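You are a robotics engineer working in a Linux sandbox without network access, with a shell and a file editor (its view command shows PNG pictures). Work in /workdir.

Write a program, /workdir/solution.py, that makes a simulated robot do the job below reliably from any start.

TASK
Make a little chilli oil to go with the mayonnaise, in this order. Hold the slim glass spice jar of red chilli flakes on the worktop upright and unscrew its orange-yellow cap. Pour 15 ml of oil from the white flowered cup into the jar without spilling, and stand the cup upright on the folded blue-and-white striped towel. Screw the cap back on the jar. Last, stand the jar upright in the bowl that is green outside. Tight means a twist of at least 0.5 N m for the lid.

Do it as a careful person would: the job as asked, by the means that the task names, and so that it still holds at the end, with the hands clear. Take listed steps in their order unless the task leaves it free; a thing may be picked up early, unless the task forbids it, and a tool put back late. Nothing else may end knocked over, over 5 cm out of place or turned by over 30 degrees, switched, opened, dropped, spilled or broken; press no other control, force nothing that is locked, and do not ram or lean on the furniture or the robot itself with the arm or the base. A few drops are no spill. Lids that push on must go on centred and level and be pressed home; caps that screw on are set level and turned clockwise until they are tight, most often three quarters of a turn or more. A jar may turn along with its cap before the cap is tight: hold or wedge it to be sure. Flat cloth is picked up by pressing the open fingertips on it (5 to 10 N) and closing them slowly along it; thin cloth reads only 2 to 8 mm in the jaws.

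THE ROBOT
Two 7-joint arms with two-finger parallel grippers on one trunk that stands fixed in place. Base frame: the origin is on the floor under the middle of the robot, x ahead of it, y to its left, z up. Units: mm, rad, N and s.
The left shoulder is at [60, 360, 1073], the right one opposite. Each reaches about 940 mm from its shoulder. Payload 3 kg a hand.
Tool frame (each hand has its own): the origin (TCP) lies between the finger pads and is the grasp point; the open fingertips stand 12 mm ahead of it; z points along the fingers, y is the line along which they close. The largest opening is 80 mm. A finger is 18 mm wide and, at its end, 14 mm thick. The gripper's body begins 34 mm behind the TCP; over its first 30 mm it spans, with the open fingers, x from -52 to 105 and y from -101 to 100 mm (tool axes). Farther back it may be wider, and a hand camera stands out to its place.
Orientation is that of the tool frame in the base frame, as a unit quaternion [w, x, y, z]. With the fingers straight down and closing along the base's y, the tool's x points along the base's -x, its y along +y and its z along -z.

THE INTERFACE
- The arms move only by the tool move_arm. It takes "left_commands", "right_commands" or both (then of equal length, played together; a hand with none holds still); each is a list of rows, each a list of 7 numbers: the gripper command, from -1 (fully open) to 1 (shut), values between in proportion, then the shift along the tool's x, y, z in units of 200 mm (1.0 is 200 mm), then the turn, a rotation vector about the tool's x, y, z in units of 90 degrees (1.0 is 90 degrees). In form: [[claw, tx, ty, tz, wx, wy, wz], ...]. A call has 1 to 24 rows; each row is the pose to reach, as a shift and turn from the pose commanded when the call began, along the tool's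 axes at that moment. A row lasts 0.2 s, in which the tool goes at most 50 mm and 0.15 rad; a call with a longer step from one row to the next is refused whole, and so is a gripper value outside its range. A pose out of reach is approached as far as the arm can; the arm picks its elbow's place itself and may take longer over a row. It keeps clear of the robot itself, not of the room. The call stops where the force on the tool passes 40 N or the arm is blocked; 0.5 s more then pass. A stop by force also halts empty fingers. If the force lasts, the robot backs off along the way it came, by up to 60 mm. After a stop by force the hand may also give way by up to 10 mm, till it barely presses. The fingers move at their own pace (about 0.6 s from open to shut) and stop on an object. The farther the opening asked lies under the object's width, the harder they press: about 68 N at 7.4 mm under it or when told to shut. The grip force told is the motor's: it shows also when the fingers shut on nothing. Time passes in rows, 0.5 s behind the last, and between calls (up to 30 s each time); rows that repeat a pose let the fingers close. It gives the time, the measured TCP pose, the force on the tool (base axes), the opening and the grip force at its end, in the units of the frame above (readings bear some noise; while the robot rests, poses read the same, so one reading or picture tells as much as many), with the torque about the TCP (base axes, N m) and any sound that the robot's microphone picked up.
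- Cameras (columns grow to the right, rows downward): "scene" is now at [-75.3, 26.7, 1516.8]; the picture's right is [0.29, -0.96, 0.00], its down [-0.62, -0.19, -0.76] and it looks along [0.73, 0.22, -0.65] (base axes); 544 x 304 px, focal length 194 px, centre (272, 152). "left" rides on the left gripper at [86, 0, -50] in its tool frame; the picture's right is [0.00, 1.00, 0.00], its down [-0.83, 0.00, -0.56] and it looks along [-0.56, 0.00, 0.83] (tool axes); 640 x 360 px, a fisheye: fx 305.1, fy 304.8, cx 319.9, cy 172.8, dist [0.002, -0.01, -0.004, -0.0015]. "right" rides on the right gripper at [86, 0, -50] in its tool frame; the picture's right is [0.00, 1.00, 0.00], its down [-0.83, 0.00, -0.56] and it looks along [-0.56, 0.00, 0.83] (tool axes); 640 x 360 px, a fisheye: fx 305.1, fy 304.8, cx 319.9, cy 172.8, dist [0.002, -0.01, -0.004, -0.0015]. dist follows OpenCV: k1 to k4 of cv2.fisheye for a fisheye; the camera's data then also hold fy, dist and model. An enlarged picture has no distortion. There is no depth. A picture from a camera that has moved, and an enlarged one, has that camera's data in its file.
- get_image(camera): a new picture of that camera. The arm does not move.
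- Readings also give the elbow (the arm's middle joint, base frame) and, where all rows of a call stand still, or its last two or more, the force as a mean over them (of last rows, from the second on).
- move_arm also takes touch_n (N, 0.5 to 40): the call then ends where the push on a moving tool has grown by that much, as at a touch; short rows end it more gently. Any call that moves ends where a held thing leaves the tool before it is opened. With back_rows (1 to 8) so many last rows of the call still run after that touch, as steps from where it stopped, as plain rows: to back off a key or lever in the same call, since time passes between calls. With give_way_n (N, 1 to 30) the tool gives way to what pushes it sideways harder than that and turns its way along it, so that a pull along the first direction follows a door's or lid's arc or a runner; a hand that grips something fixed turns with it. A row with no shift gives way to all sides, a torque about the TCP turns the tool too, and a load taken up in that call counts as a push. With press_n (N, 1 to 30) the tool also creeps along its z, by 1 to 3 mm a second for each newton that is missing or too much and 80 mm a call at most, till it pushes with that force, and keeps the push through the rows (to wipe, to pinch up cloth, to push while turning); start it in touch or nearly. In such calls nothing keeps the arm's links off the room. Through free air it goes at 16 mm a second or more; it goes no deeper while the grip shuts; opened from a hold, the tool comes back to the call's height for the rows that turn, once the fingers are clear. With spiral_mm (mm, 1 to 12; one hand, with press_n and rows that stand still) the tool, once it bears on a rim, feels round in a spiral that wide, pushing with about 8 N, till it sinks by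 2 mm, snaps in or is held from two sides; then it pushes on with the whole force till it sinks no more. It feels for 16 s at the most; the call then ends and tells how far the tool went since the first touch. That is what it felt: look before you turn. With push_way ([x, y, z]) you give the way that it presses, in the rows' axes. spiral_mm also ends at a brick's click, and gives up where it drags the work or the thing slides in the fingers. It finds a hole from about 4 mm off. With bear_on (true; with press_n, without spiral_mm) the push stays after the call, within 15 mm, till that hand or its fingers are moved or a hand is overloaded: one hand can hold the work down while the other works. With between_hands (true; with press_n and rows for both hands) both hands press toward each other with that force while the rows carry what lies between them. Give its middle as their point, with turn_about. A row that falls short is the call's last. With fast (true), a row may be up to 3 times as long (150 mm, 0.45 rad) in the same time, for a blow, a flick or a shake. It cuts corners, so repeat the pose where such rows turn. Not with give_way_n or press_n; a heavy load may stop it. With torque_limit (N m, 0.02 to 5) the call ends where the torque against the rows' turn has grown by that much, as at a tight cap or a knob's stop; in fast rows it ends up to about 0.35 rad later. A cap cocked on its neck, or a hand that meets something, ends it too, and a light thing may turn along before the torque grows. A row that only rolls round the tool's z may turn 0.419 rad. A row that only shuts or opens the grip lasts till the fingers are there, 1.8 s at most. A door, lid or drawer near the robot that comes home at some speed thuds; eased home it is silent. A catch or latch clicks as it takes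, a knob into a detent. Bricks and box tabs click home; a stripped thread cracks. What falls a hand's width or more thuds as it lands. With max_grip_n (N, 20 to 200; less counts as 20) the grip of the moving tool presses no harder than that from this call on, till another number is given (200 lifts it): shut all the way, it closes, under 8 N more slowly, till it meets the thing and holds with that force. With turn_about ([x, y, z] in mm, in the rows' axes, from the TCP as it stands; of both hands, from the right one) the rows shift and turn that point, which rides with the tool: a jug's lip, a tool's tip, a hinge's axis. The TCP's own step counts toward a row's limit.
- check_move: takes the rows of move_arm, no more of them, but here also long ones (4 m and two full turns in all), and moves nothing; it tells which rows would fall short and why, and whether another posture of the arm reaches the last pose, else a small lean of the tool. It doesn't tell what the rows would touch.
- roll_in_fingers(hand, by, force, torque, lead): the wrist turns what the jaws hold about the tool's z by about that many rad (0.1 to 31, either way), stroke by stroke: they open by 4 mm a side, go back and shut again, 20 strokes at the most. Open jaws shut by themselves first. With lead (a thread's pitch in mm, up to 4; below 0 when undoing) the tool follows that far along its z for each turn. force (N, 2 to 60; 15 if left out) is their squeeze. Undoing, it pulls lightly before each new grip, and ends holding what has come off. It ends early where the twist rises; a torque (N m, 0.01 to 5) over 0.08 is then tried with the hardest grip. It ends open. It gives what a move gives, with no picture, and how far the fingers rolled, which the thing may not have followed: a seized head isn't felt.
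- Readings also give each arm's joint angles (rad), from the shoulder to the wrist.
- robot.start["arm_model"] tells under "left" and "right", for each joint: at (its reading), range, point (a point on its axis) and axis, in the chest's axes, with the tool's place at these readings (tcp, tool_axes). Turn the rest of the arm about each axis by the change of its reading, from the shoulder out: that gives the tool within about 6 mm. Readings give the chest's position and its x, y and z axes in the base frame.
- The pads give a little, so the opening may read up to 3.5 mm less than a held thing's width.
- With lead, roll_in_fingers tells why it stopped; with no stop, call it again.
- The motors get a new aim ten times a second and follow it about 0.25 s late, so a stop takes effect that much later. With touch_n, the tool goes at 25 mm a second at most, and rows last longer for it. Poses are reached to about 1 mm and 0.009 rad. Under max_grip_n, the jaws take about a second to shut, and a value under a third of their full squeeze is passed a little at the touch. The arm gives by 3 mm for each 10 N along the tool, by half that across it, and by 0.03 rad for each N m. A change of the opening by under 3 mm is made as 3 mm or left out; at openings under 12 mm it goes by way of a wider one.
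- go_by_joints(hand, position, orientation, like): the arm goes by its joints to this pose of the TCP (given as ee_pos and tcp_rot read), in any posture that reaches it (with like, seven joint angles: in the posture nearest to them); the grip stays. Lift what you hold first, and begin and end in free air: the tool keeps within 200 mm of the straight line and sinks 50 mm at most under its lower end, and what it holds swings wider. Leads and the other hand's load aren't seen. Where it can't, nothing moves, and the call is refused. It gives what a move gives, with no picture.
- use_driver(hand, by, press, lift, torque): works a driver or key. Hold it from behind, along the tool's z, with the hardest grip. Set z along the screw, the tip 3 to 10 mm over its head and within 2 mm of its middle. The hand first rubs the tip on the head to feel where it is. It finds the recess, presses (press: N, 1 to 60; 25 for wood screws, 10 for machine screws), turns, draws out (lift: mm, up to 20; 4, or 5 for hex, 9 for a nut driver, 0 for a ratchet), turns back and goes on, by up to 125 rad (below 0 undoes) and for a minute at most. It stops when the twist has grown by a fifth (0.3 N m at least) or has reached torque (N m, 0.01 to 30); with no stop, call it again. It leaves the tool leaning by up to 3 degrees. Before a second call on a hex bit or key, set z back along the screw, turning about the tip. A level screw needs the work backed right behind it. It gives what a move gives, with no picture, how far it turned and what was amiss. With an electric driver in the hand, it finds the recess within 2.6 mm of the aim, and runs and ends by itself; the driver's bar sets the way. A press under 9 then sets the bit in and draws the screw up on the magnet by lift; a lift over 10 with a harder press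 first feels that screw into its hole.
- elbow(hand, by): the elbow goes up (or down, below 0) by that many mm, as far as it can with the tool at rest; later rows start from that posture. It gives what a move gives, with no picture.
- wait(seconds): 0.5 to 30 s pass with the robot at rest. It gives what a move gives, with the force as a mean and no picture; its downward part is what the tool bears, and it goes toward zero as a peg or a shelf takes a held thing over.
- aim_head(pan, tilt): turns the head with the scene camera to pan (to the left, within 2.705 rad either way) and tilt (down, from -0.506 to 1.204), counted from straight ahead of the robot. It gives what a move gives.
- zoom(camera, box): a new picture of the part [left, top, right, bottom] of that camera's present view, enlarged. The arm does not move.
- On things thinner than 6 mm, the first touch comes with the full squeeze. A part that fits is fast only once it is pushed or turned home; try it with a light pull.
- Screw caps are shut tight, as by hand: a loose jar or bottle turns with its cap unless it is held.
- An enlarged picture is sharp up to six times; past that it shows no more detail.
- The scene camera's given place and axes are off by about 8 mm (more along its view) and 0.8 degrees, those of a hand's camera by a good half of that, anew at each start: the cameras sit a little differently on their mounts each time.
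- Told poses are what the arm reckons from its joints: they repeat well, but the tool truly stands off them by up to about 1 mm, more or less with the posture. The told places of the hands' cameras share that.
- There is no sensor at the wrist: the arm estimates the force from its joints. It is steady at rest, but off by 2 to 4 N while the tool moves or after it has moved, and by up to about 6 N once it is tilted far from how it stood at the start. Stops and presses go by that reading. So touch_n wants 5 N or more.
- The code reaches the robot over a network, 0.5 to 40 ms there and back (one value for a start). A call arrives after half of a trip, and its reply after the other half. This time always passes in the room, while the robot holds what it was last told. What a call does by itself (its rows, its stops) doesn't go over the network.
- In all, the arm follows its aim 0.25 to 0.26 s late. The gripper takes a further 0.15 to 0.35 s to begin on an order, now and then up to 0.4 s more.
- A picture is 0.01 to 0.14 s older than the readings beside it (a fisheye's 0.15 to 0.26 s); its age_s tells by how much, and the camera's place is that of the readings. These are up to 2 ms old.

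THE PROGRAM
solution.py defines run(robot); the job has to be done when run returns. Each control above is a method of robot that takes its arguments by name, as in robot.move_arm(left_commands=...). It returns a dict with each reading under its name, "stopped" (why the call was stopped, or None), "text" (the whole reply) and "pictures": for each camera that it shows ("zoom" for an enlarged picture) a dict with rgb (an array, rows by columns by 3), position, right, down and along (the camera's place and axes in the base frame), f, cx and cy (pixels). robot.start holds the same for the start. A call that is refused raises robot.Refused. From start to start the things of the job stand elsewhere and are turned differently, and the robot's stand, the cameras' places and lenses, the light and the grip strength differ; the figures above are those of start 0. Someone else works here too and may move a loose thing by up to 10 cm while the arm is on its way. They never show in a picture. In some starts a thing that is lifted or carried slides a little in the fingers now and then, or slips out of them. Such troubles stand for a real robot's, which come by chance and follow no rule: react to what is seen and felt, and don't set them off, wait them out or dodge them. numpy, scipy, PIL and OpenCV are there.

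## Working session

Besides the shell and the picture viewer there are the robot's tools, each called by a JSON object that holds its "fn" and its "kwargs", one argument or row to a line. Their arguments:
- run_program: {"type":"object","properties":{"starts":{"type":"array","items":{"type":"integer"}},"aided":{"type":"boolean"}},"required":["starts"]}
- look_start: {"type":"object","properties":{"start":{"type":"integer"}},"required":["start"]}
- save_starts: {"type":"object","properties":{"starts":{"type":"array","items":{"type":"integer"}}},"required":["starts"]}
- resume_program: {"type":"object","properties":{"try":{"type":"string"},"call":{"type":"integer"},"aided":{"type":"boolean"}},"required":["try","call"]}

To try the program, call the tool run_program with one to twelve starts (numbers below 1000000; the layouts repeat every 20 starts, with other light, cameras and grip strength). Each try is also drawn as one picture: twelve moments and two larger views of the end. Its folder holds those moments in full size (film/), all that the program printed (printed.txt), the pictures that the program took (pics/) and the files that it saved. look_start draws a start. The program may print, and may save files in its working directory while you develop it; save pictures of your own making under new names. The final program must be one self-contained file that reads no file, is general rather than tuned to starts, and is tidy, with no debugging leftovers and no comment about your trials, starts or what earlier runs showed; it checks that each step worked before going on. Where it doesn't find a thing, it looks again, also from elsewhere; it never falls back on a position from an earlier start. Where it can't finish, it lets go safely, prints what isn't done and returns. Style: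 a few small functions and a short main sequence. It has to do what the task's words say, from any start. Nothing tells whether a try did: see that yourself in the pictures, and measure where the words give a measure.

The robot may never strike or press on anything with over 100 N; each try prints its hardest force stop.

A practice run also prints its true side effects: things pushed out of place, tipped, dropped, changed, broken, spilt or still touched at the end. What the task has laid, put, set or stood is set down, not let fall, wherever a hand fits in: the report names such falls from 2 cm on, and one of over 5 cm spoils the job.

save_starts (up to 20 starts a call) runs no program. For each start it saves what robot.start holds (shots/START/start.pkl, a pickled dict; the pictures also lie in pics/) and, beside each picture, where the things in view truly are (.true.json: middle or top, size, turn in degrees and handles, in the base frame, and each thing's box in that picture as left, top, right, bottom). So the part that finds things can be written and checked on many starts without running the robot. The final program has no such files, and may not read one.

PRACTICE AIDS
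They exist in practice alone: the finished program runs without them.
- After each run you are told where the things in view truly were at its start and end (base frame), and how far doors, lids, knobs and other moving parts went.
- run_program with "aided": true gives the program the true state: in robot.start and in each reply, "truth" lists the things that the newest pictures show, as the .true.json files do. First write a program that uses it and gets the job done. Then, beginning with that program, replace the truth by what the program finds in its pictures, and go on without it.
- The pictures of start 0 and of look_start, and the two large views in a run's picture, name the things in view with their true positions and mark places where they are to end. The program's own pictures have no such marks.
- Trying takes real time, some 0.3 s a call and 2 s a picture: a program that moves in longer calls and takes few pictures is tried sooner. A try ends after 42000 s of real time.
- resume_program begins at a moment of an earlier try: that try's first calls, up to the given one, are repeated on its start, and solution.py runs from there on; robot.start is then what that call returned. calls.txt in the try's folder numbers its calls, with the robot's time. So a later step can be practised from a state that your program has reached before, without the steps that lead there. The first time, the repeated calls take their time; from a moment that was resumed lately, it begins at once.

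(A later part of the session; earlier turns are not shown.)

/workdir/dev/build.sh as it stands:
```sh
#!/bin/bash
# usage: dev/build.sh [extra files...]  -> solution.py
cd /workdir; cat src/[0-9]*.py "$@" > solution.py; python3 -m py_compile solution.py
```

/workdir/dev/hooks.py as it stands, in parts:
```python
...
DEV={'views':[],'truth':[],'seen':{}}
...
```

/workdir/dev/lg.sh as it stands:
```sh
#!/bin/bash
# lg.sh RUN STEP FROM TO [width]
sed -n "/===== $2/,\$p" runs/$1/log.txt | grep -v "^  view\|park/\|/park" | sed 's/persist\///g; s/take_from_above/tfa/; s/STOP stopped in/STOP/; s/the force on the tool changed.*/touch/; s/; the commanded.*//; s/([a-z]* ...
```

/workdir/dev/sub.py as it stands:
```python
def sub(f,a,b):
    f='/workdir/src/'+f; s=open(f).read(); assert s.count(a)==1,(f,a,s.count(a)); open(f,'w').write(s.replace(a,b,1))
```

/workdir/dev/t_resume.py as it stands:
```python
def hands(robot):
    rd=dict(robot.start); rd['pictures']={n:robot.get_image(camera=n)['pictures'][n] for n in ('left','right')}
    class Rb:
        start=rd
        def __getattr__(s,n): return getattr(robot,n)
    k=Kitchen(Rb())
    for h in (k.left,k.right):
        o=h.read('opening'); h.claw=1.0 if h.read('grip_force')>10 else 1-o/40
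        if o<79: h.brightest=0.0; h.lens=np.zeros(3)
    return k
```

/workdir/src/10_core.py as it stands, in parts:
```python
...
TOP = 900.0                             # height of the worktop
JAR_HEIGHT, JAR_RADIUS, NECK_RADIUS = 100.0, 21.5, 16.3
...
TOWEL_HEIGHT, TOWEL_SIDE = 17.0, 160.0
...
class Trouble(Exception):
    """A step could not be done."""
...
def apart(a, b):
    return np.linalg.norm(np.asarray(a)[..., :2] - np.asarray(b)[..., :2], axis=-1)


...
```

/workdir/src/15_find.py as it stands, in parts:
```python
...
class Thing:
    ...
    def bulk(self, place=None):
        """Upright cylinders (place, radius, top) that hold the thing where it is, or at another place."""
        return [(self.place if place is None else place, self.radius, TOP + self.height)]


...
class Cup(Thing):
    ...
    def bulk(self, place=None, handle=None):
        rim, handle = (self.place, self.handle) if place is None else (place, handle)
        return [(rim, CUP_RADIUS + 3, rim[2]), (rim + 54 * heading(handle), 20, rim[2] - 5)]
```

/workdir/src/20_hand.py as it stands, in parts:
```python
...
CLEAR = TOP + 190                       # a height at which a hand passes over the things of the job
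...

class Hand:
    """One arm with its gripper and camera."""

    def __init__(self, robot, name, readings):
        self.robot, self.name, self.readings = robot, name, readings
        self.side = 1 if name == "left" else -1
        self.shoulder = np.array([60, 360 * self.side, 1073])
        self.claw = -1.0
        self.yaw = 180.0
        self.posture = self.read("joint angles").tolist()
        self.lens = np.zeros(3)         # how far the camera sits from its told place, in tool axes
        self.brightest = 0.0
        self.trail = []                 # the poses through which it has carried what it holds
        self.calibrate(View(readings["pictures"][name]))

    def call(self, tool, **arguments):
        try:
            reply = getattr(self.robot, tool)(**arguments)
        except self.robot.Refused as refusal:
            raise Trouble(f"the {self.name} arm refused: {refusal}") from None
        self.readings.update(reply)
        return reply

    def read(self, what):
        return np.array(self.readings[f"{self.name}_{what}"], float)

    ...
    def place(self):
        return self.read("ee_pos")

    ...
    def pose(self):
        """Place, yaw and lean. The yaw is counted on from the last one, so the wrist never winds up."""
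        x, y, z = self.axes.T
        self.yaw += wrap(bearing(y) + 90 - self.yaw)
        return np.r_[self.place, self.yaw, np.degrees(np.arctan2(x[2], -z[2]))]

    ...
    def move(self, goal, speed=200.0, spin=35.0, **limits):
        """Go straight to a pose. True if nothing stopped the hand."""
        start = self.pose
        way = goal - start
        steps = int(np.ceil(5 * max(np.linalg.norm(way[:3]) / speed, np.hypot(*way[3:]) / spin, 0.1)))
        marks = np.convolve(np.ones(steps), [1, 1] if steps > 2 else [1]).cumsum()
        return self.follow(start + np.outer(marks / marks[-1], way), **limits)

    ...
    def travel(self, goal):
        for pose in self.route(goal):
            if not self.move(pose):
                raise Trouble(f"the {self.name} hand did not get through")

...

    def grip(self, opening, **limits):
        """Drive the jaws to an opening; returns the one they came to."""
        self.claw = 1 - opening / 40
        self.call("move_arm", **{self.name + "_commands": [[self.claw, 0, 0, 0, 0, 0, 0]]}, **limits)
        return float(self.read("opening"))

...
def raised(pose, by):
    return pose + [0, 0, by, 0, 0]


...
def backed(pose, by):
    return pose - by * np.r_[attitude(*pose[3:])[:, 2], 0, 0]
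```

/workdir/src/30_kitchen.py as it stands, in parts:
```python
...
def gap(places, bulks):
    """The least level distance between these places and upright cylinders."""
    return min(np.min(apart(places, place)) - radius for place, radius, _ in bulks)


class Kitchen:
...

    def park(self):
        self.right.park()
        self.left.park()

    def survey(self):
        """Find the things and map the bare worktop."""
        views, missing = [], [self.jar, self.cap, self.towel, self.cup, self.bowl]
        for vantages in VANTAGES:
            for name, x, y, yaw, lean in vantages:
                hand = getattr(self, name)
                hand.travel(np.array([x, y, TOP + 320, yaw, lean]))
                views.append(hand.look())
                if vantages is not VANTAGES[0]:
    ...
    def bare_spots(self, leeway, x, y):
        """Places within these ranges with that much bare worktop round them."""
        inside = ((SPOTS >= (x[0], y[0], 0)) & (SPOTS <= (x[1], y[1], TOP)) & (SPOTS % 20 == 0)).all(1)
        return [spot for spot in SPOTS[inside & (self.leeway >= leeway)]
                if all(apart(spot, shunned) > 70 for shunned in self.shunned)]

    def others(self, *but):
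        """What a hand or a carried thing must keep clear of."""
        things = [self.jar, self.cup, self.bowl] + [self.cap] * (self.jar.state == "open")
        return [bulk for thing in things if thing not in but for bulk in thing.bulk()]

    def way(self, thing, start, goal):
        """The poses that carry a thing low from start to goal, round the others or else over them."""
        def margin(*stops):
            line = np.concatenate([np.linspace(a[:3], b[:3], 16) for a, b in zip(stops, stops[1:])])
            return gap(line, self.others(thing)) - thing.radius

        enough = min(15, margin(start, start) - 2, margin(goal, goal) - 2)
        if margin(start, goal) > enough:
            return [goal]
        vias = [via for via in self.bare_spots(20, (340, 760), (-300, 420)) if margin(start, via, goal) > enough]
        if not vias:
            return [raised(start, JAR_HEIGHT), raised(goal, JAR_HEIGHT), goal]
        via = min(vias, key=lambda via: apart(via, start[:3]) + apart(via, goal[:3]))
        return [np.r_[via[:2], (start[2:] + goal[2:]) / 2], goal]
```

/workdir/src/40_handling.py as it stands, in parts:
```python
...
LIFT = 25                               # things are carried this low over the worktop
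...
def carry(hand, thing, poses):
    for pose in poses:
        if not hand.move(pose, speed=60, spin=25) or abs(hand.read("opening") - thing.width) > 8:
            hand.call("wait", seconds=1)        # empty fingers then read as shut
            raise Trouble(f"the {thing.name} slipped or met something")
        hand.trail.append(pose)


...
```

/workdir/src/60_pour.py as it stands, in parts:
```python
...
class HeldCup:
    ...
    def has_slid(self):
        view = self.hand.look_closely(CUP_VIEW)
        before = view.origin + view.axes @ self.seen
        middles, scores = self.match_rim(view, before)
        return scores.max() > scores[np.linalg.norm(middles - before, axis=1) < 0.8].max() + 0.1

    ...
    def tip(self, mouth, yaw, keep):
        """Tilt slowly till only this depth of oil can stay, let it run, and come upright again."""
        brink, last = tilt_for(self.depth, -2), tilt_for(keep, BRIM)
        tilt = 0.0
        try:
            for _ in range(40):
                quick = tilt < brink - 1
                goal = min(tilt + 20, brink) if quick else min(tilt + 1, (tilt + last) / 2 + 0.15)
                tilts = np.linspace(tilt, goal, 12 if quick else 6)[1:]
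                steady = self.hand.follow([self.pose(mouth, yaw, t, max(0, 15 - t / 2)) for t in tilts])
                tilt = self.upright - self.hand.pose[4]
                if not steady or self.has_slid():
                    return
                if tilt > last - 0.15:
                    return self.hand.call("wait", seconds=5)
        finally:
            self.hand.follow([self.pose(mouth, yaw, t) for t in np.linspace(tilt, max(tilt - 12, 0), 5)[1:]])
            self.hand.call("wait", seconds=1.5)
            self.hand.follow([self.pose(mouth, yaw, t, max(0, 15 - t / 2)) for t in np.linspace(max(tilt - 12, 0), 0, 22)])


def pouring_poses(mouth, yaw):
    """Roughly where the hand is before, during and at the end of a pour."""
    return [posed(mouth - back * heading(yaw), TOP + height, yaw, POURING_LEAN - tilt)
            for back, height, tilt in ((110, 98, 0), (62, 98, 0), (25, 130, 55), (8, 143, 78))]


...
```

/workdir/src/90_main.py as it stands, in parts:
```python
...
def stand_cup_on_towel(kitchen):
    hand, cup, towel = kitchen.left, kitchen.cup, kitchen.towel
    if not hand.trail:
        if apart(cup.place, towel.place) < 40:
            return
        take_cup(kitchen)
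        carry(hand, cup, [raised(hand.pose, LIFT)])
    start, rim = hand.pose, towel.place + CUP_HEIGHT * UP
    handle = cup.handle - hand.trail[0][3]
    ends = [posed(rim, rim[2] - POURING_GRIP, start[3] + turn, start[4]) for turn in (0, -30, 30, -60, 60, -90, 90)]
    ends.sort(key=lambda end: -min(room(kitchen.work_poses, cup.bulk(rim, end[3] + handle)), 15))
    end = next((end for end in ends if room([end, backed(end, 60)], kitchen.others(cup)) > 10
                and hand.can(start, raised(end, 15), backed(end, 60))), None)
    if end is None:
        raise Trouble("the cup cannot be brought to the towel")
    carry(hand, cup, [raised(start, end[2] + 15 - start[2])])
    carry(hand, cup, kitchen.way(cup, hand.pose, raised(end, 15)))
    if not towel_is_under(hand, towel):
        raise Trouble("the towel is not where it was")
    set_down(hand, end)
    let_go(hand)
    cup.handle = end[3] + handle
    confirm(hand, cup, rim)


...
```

{"fn": "resume_program", "kwargs": {
  "try": "031_start118",
  "call": 171,
  "aided": true
}}

```text
start 118: the program ran to its end; ended at 264 s after 30 calls; force stops 0; side effects: none; picture: runs/032_start118/film.png
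truly, at the start (base frame, mm): chilli flakes jar middle [844.0, 154.0, 950.0], turned 64.0 degrees; flowered cup middle [724.0, -108.0, 943.0], turned 173.0 degrees; folded tea towel middle [645.0, 170.0, 908.0], turned 167.0 degrees; dip bowl top [699.0, -494.0, 908.0], turned -126.0 degrees; lid middle [844.0, 154.0, 994.0], turned 64.0 degrees
truly, at the end (base frame, mm): chilli flakes jar middle [600.0, -61.0, 950.0], turned 42.0 degrees; flowered cup middle [743.0, 302.0, 943.0], turned -25.0 degrees; folded tea towel middle [645.0, 170.0, 908.0], turned 167.0 degrees; dip bowl top [699.0, -494.0, 908.0], turned -126.0 degrees; lid middle [599.0, -196.0, 909.0], turned 61.0 degrees; green bowl middle [699.0, -494.0, 934.0], turned -126.0 degrees
truly, parts that move: kitchen scale tare button slides from 0 (shut) to 2 (open) mm: -0 at the start, -0 to -0 on the way, -0 at the end; top drawer slides from 0 (shut) to 475 (open) mm: 0 at the start, 0 to 0 on the way, 0 at the end; socket switch turns from -9 (shut) to 9 (open) degrees: 9 at the start, 9 to 9 on the way, 9 at the end; blender turbo key slides from 0 (shut) to 2 (open) mm: -0 at the start, -0 to -0 on the way, -0 at the end; second drawer slides from 0 (shut) to 475 (open) mm: 0 at the start, 0 to 0 on the way, 0 at the end; kettle switch turns from 0 (shut) to 14 (open) degrees: 0 at the start, 0 to 0 on the way, 0 at the end; kettle lid turns from 0 (shut) to 82 (open) degrees: -0 at the start, -0 to -0 on the way, -0 at the end
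220.]
235 left hand would fall short: row 13, 14, 15, 16, 17, 18, 19, 20, 21 (row 13: joint 1, 7 at its end (1 is at the shoulder); short by 6.0 mm and 0.122 rad; another posture of the arm reaches the last pose)
225 left hand would fall short: row 12, 13, 14, 15, 16, 17, 18, 19, 20, 21 (row 12: joint 1 at its end (1 is at the shoulder); short by 9.0 mm and 0.157 rad; another posture of the arm reaches the last pose)
215 left hand would fall short: row 1, 2, 3, 4, 5, 6, 7, 8, 9, 10, 11, 12, 13, 14, 15, 16, 17, 18, 19, 20, 21 (row 1: joint 1 at its end (1 is at the shoulder); short by 19.0 mm and 0.175 rad; another posture of the arm reaches the last pose)
205 left hand would fall short: row 1, 2, 3, 4, 5, 6, 7, 8, 9, 10, 11, 12, 13, 14, 15, 16, 17, 18, 19, 20, 21 (row 1: joint 1 at its end (1 is at the shoulder); short by 37.0 mm and 0.349 rad; another posture of the arm reaches the last pose)
235 True [ 662.   29. 1088.  235.   44.] [ 153.  -58. -105.   77.  -11.   80.   93.] [ 345.  418. 1221.]
235 True [ 634.  -10. 1088.  235.   44.] [ 154.  -57. -104.   81.  -11.   76.   95.] [ 344.  408. 1228.]
235 False [ 619.  -32. 1112.  235.    4.] [164. -58. -92.  77. -56.  94. 117.] [ 343.  356. 1236.]
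235 False [ 619.  -31. 1112.  235.    3.] [164. -58. -92.  77. -56.  94. 117.] [ 342.  357. 1238.]
235 False [ 618.  -31. 1112.  235.    3.] [164. -58. -92.  77. -56.  94. 117.] [ 342.  355. 1238.]
235 False [ 618.  -30. 1113.  235.    3.] [163. -59. -91.  78. -57.  94. 118.] [ 343.  358. 1236.]
235 True [ 634.  -11. 1088.  235.   44.] [153. -76. -86.  80. -35.  82. 108.] [ 368.  427. 1158.]
235 True [ 662.   28. 1087.  235.   44.] [152. -75. -87.  74. -34.  87. 104.] [ 367.  432. 1158.]
220 True [ 675.   16. 1088.  225.   44.] [164. -74. -92.  56. -30.  98.  92.] [ 375.  367. 1161.]
220 False [ 672.   14. 1088.  225.   44.] [164. -72. -94.  56. -28.  98.  91.] [ 373.  366. 1166.]
220 False [ 658.   -0. 1096.  224.   30.] [163. -67. -94.  63. -37.  96.  95.] [ 364.  364. 1193.]
220 False [ 653.   -5. 1101.  224.   23.] [164. -65. -93.  66. -43.  95.  97.] [ 359.  362. 1204.]
220 False [ 651.   -7. 1104.  224.   18.] [164. -63. -94.  67. -45.  95.  98.] [ 355.  360. 1213.]
220 False [ 650.   -8. 1104.  224.   17.] [164. -62. -94.  68. -46.  95.  98.] [ 354.  358. 1216.]
220 False [ 649.  -10. 1100.  223.   23.] [164. -64. -94.  67. -41.  94.  96.] [ 358.  362. 1207.]
220 False [ 652.   -7. 1100.  223.   25.] [164. -66. -92.  65. -43.  96.  97.] [ 362.  363. 1197.]
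```

```bash
cd /workdir && head -7 runs/032_start118/printed.txt | cut -c1-200; grep " l " runs/032_start118/log.txt | head -5 | sed 's/  */ /g' | cut -c1-200
```

```text
start [ 421.  400. 1219.  180.   -0.] [ 71. -63. -44. 127. -39. 104.  36.] [  30.  619. 1270.]
235 can True
225 can True
215 can False
vantage [ 749.  332. 1016.  250.   44.] [ 134.  -64. -112.   68.  -14.   88.   81.] [ 322.  519. 1186.]
beside [ 662.   28. 1088.  235.   44.] [ 154.  -58. -105.   76.  -12.   81.   93.] [ 347.  414. 1220.]
235 left hand would fall short: row 13, 14, 15, 16, 17, 18, 19, 20, 21 (row 13: joint 1, 7 at its end (1 is at the shoulder); short by 6.0 mm and 0.122 rad; another posture of the arm reaches the last
231.9 l travel/_sounds [ 748.5 331.4 1089.4 250. 44. ] op 80.0 F [1.3 2.3 1.2] Mz -0.25 q [ 136 -60 -110 61 -11 95 83] 
233.2 l travel/_sounds [ 749.2 331.9 1016.2 250. 44. ] op 80.0 F [1.2 1.4 2.2] Mz -0.27 q [ 134 -64 -112 68 -14 88 81] 
234.5 l travel/_sounds [ 748.8 332.2 1090.5 250. 44. ] op 80.0 F [1.4 1.6 1.7] Mz -0.37 q [ 136 -61 -109 61 -12 95 84] 
237.2 l travel/_sounds [ 661.7 27.8 1089.9 234.8 43.8] op 80.0 F [0.3 1.9 2. ] Mz -0.24 q [ 153 -58 -105 76 -12 81 93] 
238.4 l travel/_sounds [ 661.7 28.2 1087.6 235. 44. ] op 80.0 F [0.7 0.9 2.5] Mz -0.28 q [ 154 -58 -105 76 -12 81 93] 
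```

```bash
cd /workdir && cat > dev/t_q.py <<'E'
def run(robot):
    k=hands(robot); h=k.left; DEV['step']='q'
    def q(t,h=h): print(t,h.pose.round(0),np.degrees(h.read('joint angles')).round(),h.read('elbow').round(),round(h.readings['clock']))
    q('start'); q('right',k.right)
    def go(h,like):
        try:
            r=h.call('go_by_joints',hand=h.name,position=[420,400*h.side,1220],orientation=[0,0,1,0],like=np.radians(like).tolist()); q('went',h)
            print([l for l in r['text'].split('\n') if ':' not in l[:22] and l.strip()])
        except Trouble as t: print(t)
    go(h,[-109,63,136,127,-39,104,36])
    mouth=np.array([598.4,-61.6,1000]); pose=np.array([734.8,292.3,973,250,44.])
    h.travel(backed(pose,60)); q('vantage')
    P=[raised(p,30) for p in pouring_poses(mouth,235)]
    h.travel(P[0])
    for p in P[1:]+P[-2::-1]:
        ok=h.move(p,speed=60,spin=15); q(f'{ok}')
    h.park(); q('parked')
    go(k.right,[109,63,-136,127,39,104,-36]); k.right.travel(np.array([540,-190,1220,180,30])); q('r',k.right); k.right.park(); q('r',k.right)
E
bash dev/build.sh dev/hooks.py dev/t_resume.py dev/t_q.py
```

```text
(no output)
```

{"fn": "resume_program", "kwargs": {
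  "try": "031_start118",
  "call": 171,
  "aided": true
}}

```text
start 118: the program ran to its end; ended at 280 s after 19 calls; force stops 0; side effects: none; picture: runs/033_start118/film.png
truly, at the start (base frame, mm): chilli flakes jar middle [844.0, 154.0, 950.0], turned 64.0 degrees; flowered cup middle [724.0, -108.0, 943.0], turned 173.0 degrees; folded tea towel middle [645.0, 170.0, 908.0], turned 167.0 degrees; dip bowl top [699.0, -494.0, 908.0], turned -126.0 degrees; lid middle [844.0, 154.0, 994.0], turned 64.0 degrees
truly, at the end (base frame, mm): chilli flakes jar middle [600.0, -61.0, 950.0], turned 42.0 degrees; flowered cup middle [743.0, 302.0, 943.0], turned -25.0 degrees; folded tea towel middle [645.0, 170.0, 908.0], turned 167.0 degrees; dip bowl top [699.0, -494.0, 908.0], turned -126.0 degrees; lid middle [599.0, -196.0, 909.0], turned 61.0 degrees; green bowl middle [699.0, -494.0, 934.0], turned -126.0 degrees
truly, parts that move: kettle switch turns from 0 (shut) to 14 (open) degrees: 0 at the start, 0 to 0 on the way, 0 at the end; top drawer slides from 0 (shut) to 475 (open) mm: 0 at the start, 0 to 0 on the way, 0 at the end
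start [ 421.  400. 1219.  180.   -0.] [ 71. -63. -44. 127. -39. 104.  36.] [  30.  619. 1270.] 228
right [ 420. -400. 1219.  180.   -0.] [ -5. -35.  -1. 130.  -1.  85.  -6.] [ -55. -352. 1378.] 228
went [ 419.  400. 1220.  180.   -0.] [-109.   64.  136.  127.  -40.  105.   36.] [  32.  622. 1266.] 234
[]
vantage [ 749.  331. 1016.  250.   44.] [-46.  63.  68.  68. -13.  87.  80.] [ 322.  518. 1187.] 239
True [ 634.  -10. 1029.  235.   44.] [-26.  59.  72.  85. -11.  70.  92.] [ 349.  413. 1215.] 246
True [ 612.  -42. 1060.  235.  -11.] [ -2.  37.  56.  83. -42.  80. 114.] [ 291.  300. 1296.] 251
True [ 603.  -55. 1073.  235.  -34.] [ 16.  35.  43.  79. -55.  90. 118.] [ 268.  244. 1297.] 254
True [ 612.  -40. 1060.  235.  -12.] [  1.  34.  50.  84. -38.  78. 112.] [ 279.  291. 1305.] 257
True [ 634.  -11. 1028.  235.   44.] [-24.  54.  67.  85.  -5.  70.  89.] [ 343.  402. 1231.] 262
True [ 662.   29. 1028.  235.   44.] [-25.  55.  66.  81.  -5.  74.  86.] [ 344.  410. 1226.] 264
parked [ 420.  401. 1220.  180.   -0.] [-110.   62.  136.  127.  -39.  104.   35.] [  26.  616. 1273.] 269
went [ 420. -400. 1220.  180.   -0.] [ 104.   58. -138.  127.   35.  100.  -44.] [  59. -120. 1294.] 275
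[]
r [ 540. -191. 1219.  180.   30.] [ 73.  44. -93.  75.  40. 132. -11.] [ 203. -177. 1303.] 277
r [ 420. -400. 1220.  180.    0.] [ 105.   57. -138.  127.   34.   99.  -43.] [  55. -123. 1298.] 280
```

```bash
cd /workdir && cat > /tmp/e.py <<'E'
exec(open('dev/sub.py').read())
s=open('src/20_hand.py').read()
a=s.index('    def park(self):'); b=s.index('    def grip(')
s=s[:a]+'''    def park(self):
        """Withdraw. An arm that sticks in free air, or ends with its shoulder bent back, goes by its joints."""
        home = np.array([420, 400 * self.side, TOP + 320, 180, 0])
        with suppress(Trouble):
            self.travel(home)
        if self.place[2] < CLEAR - 20:
            raise Trouble(f"the {self.name} hand cannot withdraw")
        if apart(self.place, home) > 10 or self.read("joint angles")[1] < 0:
            self.call("go_by_joints", hand=self.name, position=home[:3].tolist(), orientation=[0, 0, 1, 0], like=ELBOW_OUT)
            self.yaw = 180.0

'''+s[b:]
s=s.replace('''        self.posture = self.read("joint angles").tolist()
''','')
s=s.replace('''

class Hand:''','''ELBOW_OUT = [-1.9, 1.1, 2.37, 2.22, -0.68, 1.82, 0.63]  # a posture that leaves the shoulder free to swing forward


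class Hand:''',1)
open('src/20_hand.py','w').write(s)
s=open('src/30_kitchen.py').read()
a=s.index('    def way(self')
s=s[:a]+'''    def way(self, thing, start, goal):
        """The poses that carry a thing low from start to goal: over the towel, and round the others if it can be."""
        def margin(*stops, bulks=self.others(thing)):
            line = np.concatenate([np.linspace(a[:3], b[:3], 16) for a, b in zip(stops, stops[1:])])
            return gap(line, bulks) - thing.radius

        enough = min(15, margin(start, start) - 2, margin(goal, goal) - 2)
        vias = [np.r_[via[:2], (start[2:] + goal[2:]) / 2] for via in self.bare_spots(20, (340, 760), (-300, 420))]
        vias.sort(key=lambda via: apart(via, start) + apart(via, goal))
        for stops in ([start, goal], *([start, via, goal] for via in vias)):
            if margin(*stops) > enough:
                if margin(*stops, bulks=self.towel.bulk()) > 0:
                    return stops[1:]
                return [raised(stop, TOWEL_HEIGHT) for stop in stops] + [goal]
        return [raised(start, JAR_HEIGHT), raised(goal, JAR_HEIGHT), goal]


'''
open('src/30_kitchen.py','w').write(s)
sub('60_pour.py','''                if not steady or self.has_slid():
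                    return
''','''                if not steady:
                    raise Trouble("the arm cannot tilt the cup")
                if self.has_slid():
                    return
''')
sub('90_main.py','''    carry(hand, cup, [raised(start, end[2] + 15 - start[2])])
    carry(hand, cup, kitchen.way(cup, hand.pose, raised(end, 15)))
''','''    carry(hand, cup, kitchen.way(cup, start, raised(end, LIFT - TOWEL_HEIGHT))[:-1])
''')
E
python3 /tmp/e.py; sed -n 1,12p src/20_hand.py; grep -n "def stand_cup_on_towel" -A26 src/90_main.py; cat runs/031_start140/printed.txt; bash dev/lg.sh 031_start140 open_jar 14 44 200 | grep -v "spot\|survey"
```

```text
# ---------------------------------------------------------------- the hands

CLEAR = TOP + 190                       # a height at which a hand passes over the things of the job
PADS = np.array([(-2, -46, 4), (-2, 46, 4)])    # the middles of the open fingers' dark pads, in tool axes
ELBOW_OUT = [-1.9, 1.1, 2.37, 2.22, -0.68, 1.82, 0.63]  # a posture that leaves the shoulder free to swing forward


class Hand:
    """One arm with its gripper and camera."""

    def __init__(self, robot, name, readings):
        self.robot, self.name, self.readings = robot, name, readings
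34:def stand_cup_on_towel(kitchen):
35-    hand, cup, towel = kitchen.left, kitchen.cup, kitchen.towel
36-    if not hand.trail:
37-        if apart(cup.place, towel.place) < 40:
38-            return
39-        take_cup(kitchen)
40-        carry(hand, cup, [raised(hand.pose, LIFT)])
41-    start, rim = hand.pose, towel.place + CUP_HEIGHT * UP
42-    handle = cup.handle - hand.trail[0][3]
43-    ends = [posed(rim, rim[2] - POURING_GRIP, start[3] + turn, start[4]) for turn in (0, -30, 30, -60, 60, -90, 90)]
44-    ends.sort(key=lambda end: -min(room(kitchen.work_poses, cup.bulk(rim, end[3] + handle)), 15))
45-    end = next((end for end in ends if room([end, backed(end, 60)], kitchen.others(cup)) > 10
46-                and hand.can(start, raised(end, 15), backed(end, 60))), None)
47-    if end is None:
48-        raise Trouble("the cup cannot be brought to the towel")
49-    carry(hand, cup, kitchen.way(cup, start, raised(end, LIFT - TOWEL_HEIGHT))[:-1])
50-    if not towel_is_under(hand, towel):
51-        raise Trouble("the towel is not where it was")
52-    set_down(hand, end)
53-    let_go(hand)
54-    cup.handle = end[3] + handle
55-    confirm(hand, cup, rim)
56-
57-
58-def shut_jar(kitchen):
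59-    if kitchen.jar.state == "open":
60-        put_cap_on(kitchen)
open_jar: the jar slipped or met something
open_jar: the jar does not stand where it was put
pour_oil: the oil cannot be gauged
pour_oil: the cup slipped or met something
t 745 depths [23.27, 23.28, 23.31, 23.3, 18.41]
All done.
41.5 l shift/set_down/_sounds [739.5 259.7 971.8 119.7 0.3] op 74.8 F [0.7 0.1 -3.1] Mz 0.12 {'touch_n': 6} STOP row 7 touch
42.4 l move_cup_aside/shift/let_go/grip/_sounds [739.6 259.6 972.1 119.7 0.3] op 80.0 F [0.8 0.1 -0.5] Mz 0.11 
44.3 l shift/let_go/_sounds [739.2 260. 1032.2 119.7 0.3] op 80.0 F [0.6 0.3 -0.6] Mz -0.03 
45.0 l move_cup_aside/shift/let_go/grip/_sounds [739.2 260. 1032.1 119.7 0.3] op 80.0 F [0.6 0.2 -0.6] Mz -0.04 
53.5 l sight/travel/_sounds [874.9 320.5 1088.8 177.4 -29.9] op 80.0 F [-0.3 -3.2 -0.9] Mz 0.14 
54.8 l sight/travel/_sounds [875.2 318.5 1048.3 176.9 -30. ] op 80.0 F [1.3 -1.3 -2. ] Mz 0.14 
56.0 l sight/travel/_sounds [879.9 317.2 1047.4 177.4 -29.9] op 80.0 F [0.8 0.1 -1.1] Mz 0.05 
57.2 l shift/tfa/take/grip/_sounds [879.9 317.1 1047.4 177.4 -29.9] op 53.0 F [0.8 0.1 -1. ] Mz 0.05 
58.3 l take/travel/_sounds [880.9 317.2 1048.4 176.9 -30. ] op 53.0 F [-0.9 -1.2 -0.7] Mz 0.04 
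59.6 l tfa/take/_sounds [892.9 316. 1026.1 176.9 -30. ] op 53.0 F [-0.6 -0.3 -1.3] Mz 0.18 
61.9 l tfa/take/_sounds [911.1 316. 996.2 177.4 -30. ] op 53.0 F [-0.9 -1.2 -0.1] Mz 0.21 {'touch_n': 12} 
63.5 l shift/tfa/take/grip/_sounds [911. 316.2 995.2 177.4 -30. ] op 38.9 F [-1.9 -1.3 0.4] Mz 0.2 
65.2 l shift/carry/_sounds [910. 314.3 1021.3 176.9 -29.9] op 38.9 F [-0.4 -1.9 -3.6] Mz 0.14 
68.1 l shift/carry/_sounds [812.1 212.8 1021.8 167.9 -30.3] op 29.0 F [-0.3 -1. 1.8] Mz 0.1 STOP row 13 the held thing left the tool
70.5 l clear_hands/let_go/grip/_sounds [811.8 212.4 1022.8 167.9 -30.3] op 14.0 F [-1.5 -2. 0.5] Mz 0.12 
72.2 l clear_hands/let_go/_sounds [781.7 219.1 1073.7 167.9 -30.2] op 14.0 F [-1. -0.4 -0.6] Mz 0.09 
73.7 l clear_hands/let_go/grip/_sounds [781.7 219.1 1073.6 167.9 -30.2] op 79.9 F [-1. -0.4 -0.6] Mz 0.13 
```

```bash
cd /workdir && cat dev/build.sh && wc -l src/*.py
```

```text
#!/bin/bash
# usage: dev/build.sh [extra files...]  -> solution.py
cd /workdir; cat src/[0-9]*.py "$@" > solution.py; python3 -m py_compile solution.py
  165 src/10_core.py
  199 src/15_find.py
  154 src/20_hand.py
  100 src/30_kitchen.py
  140 src/40_handling.py
  150 src/50_cap.py
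  141 src/60_pour.py
  111 src/90_main.py
 1160 total
```

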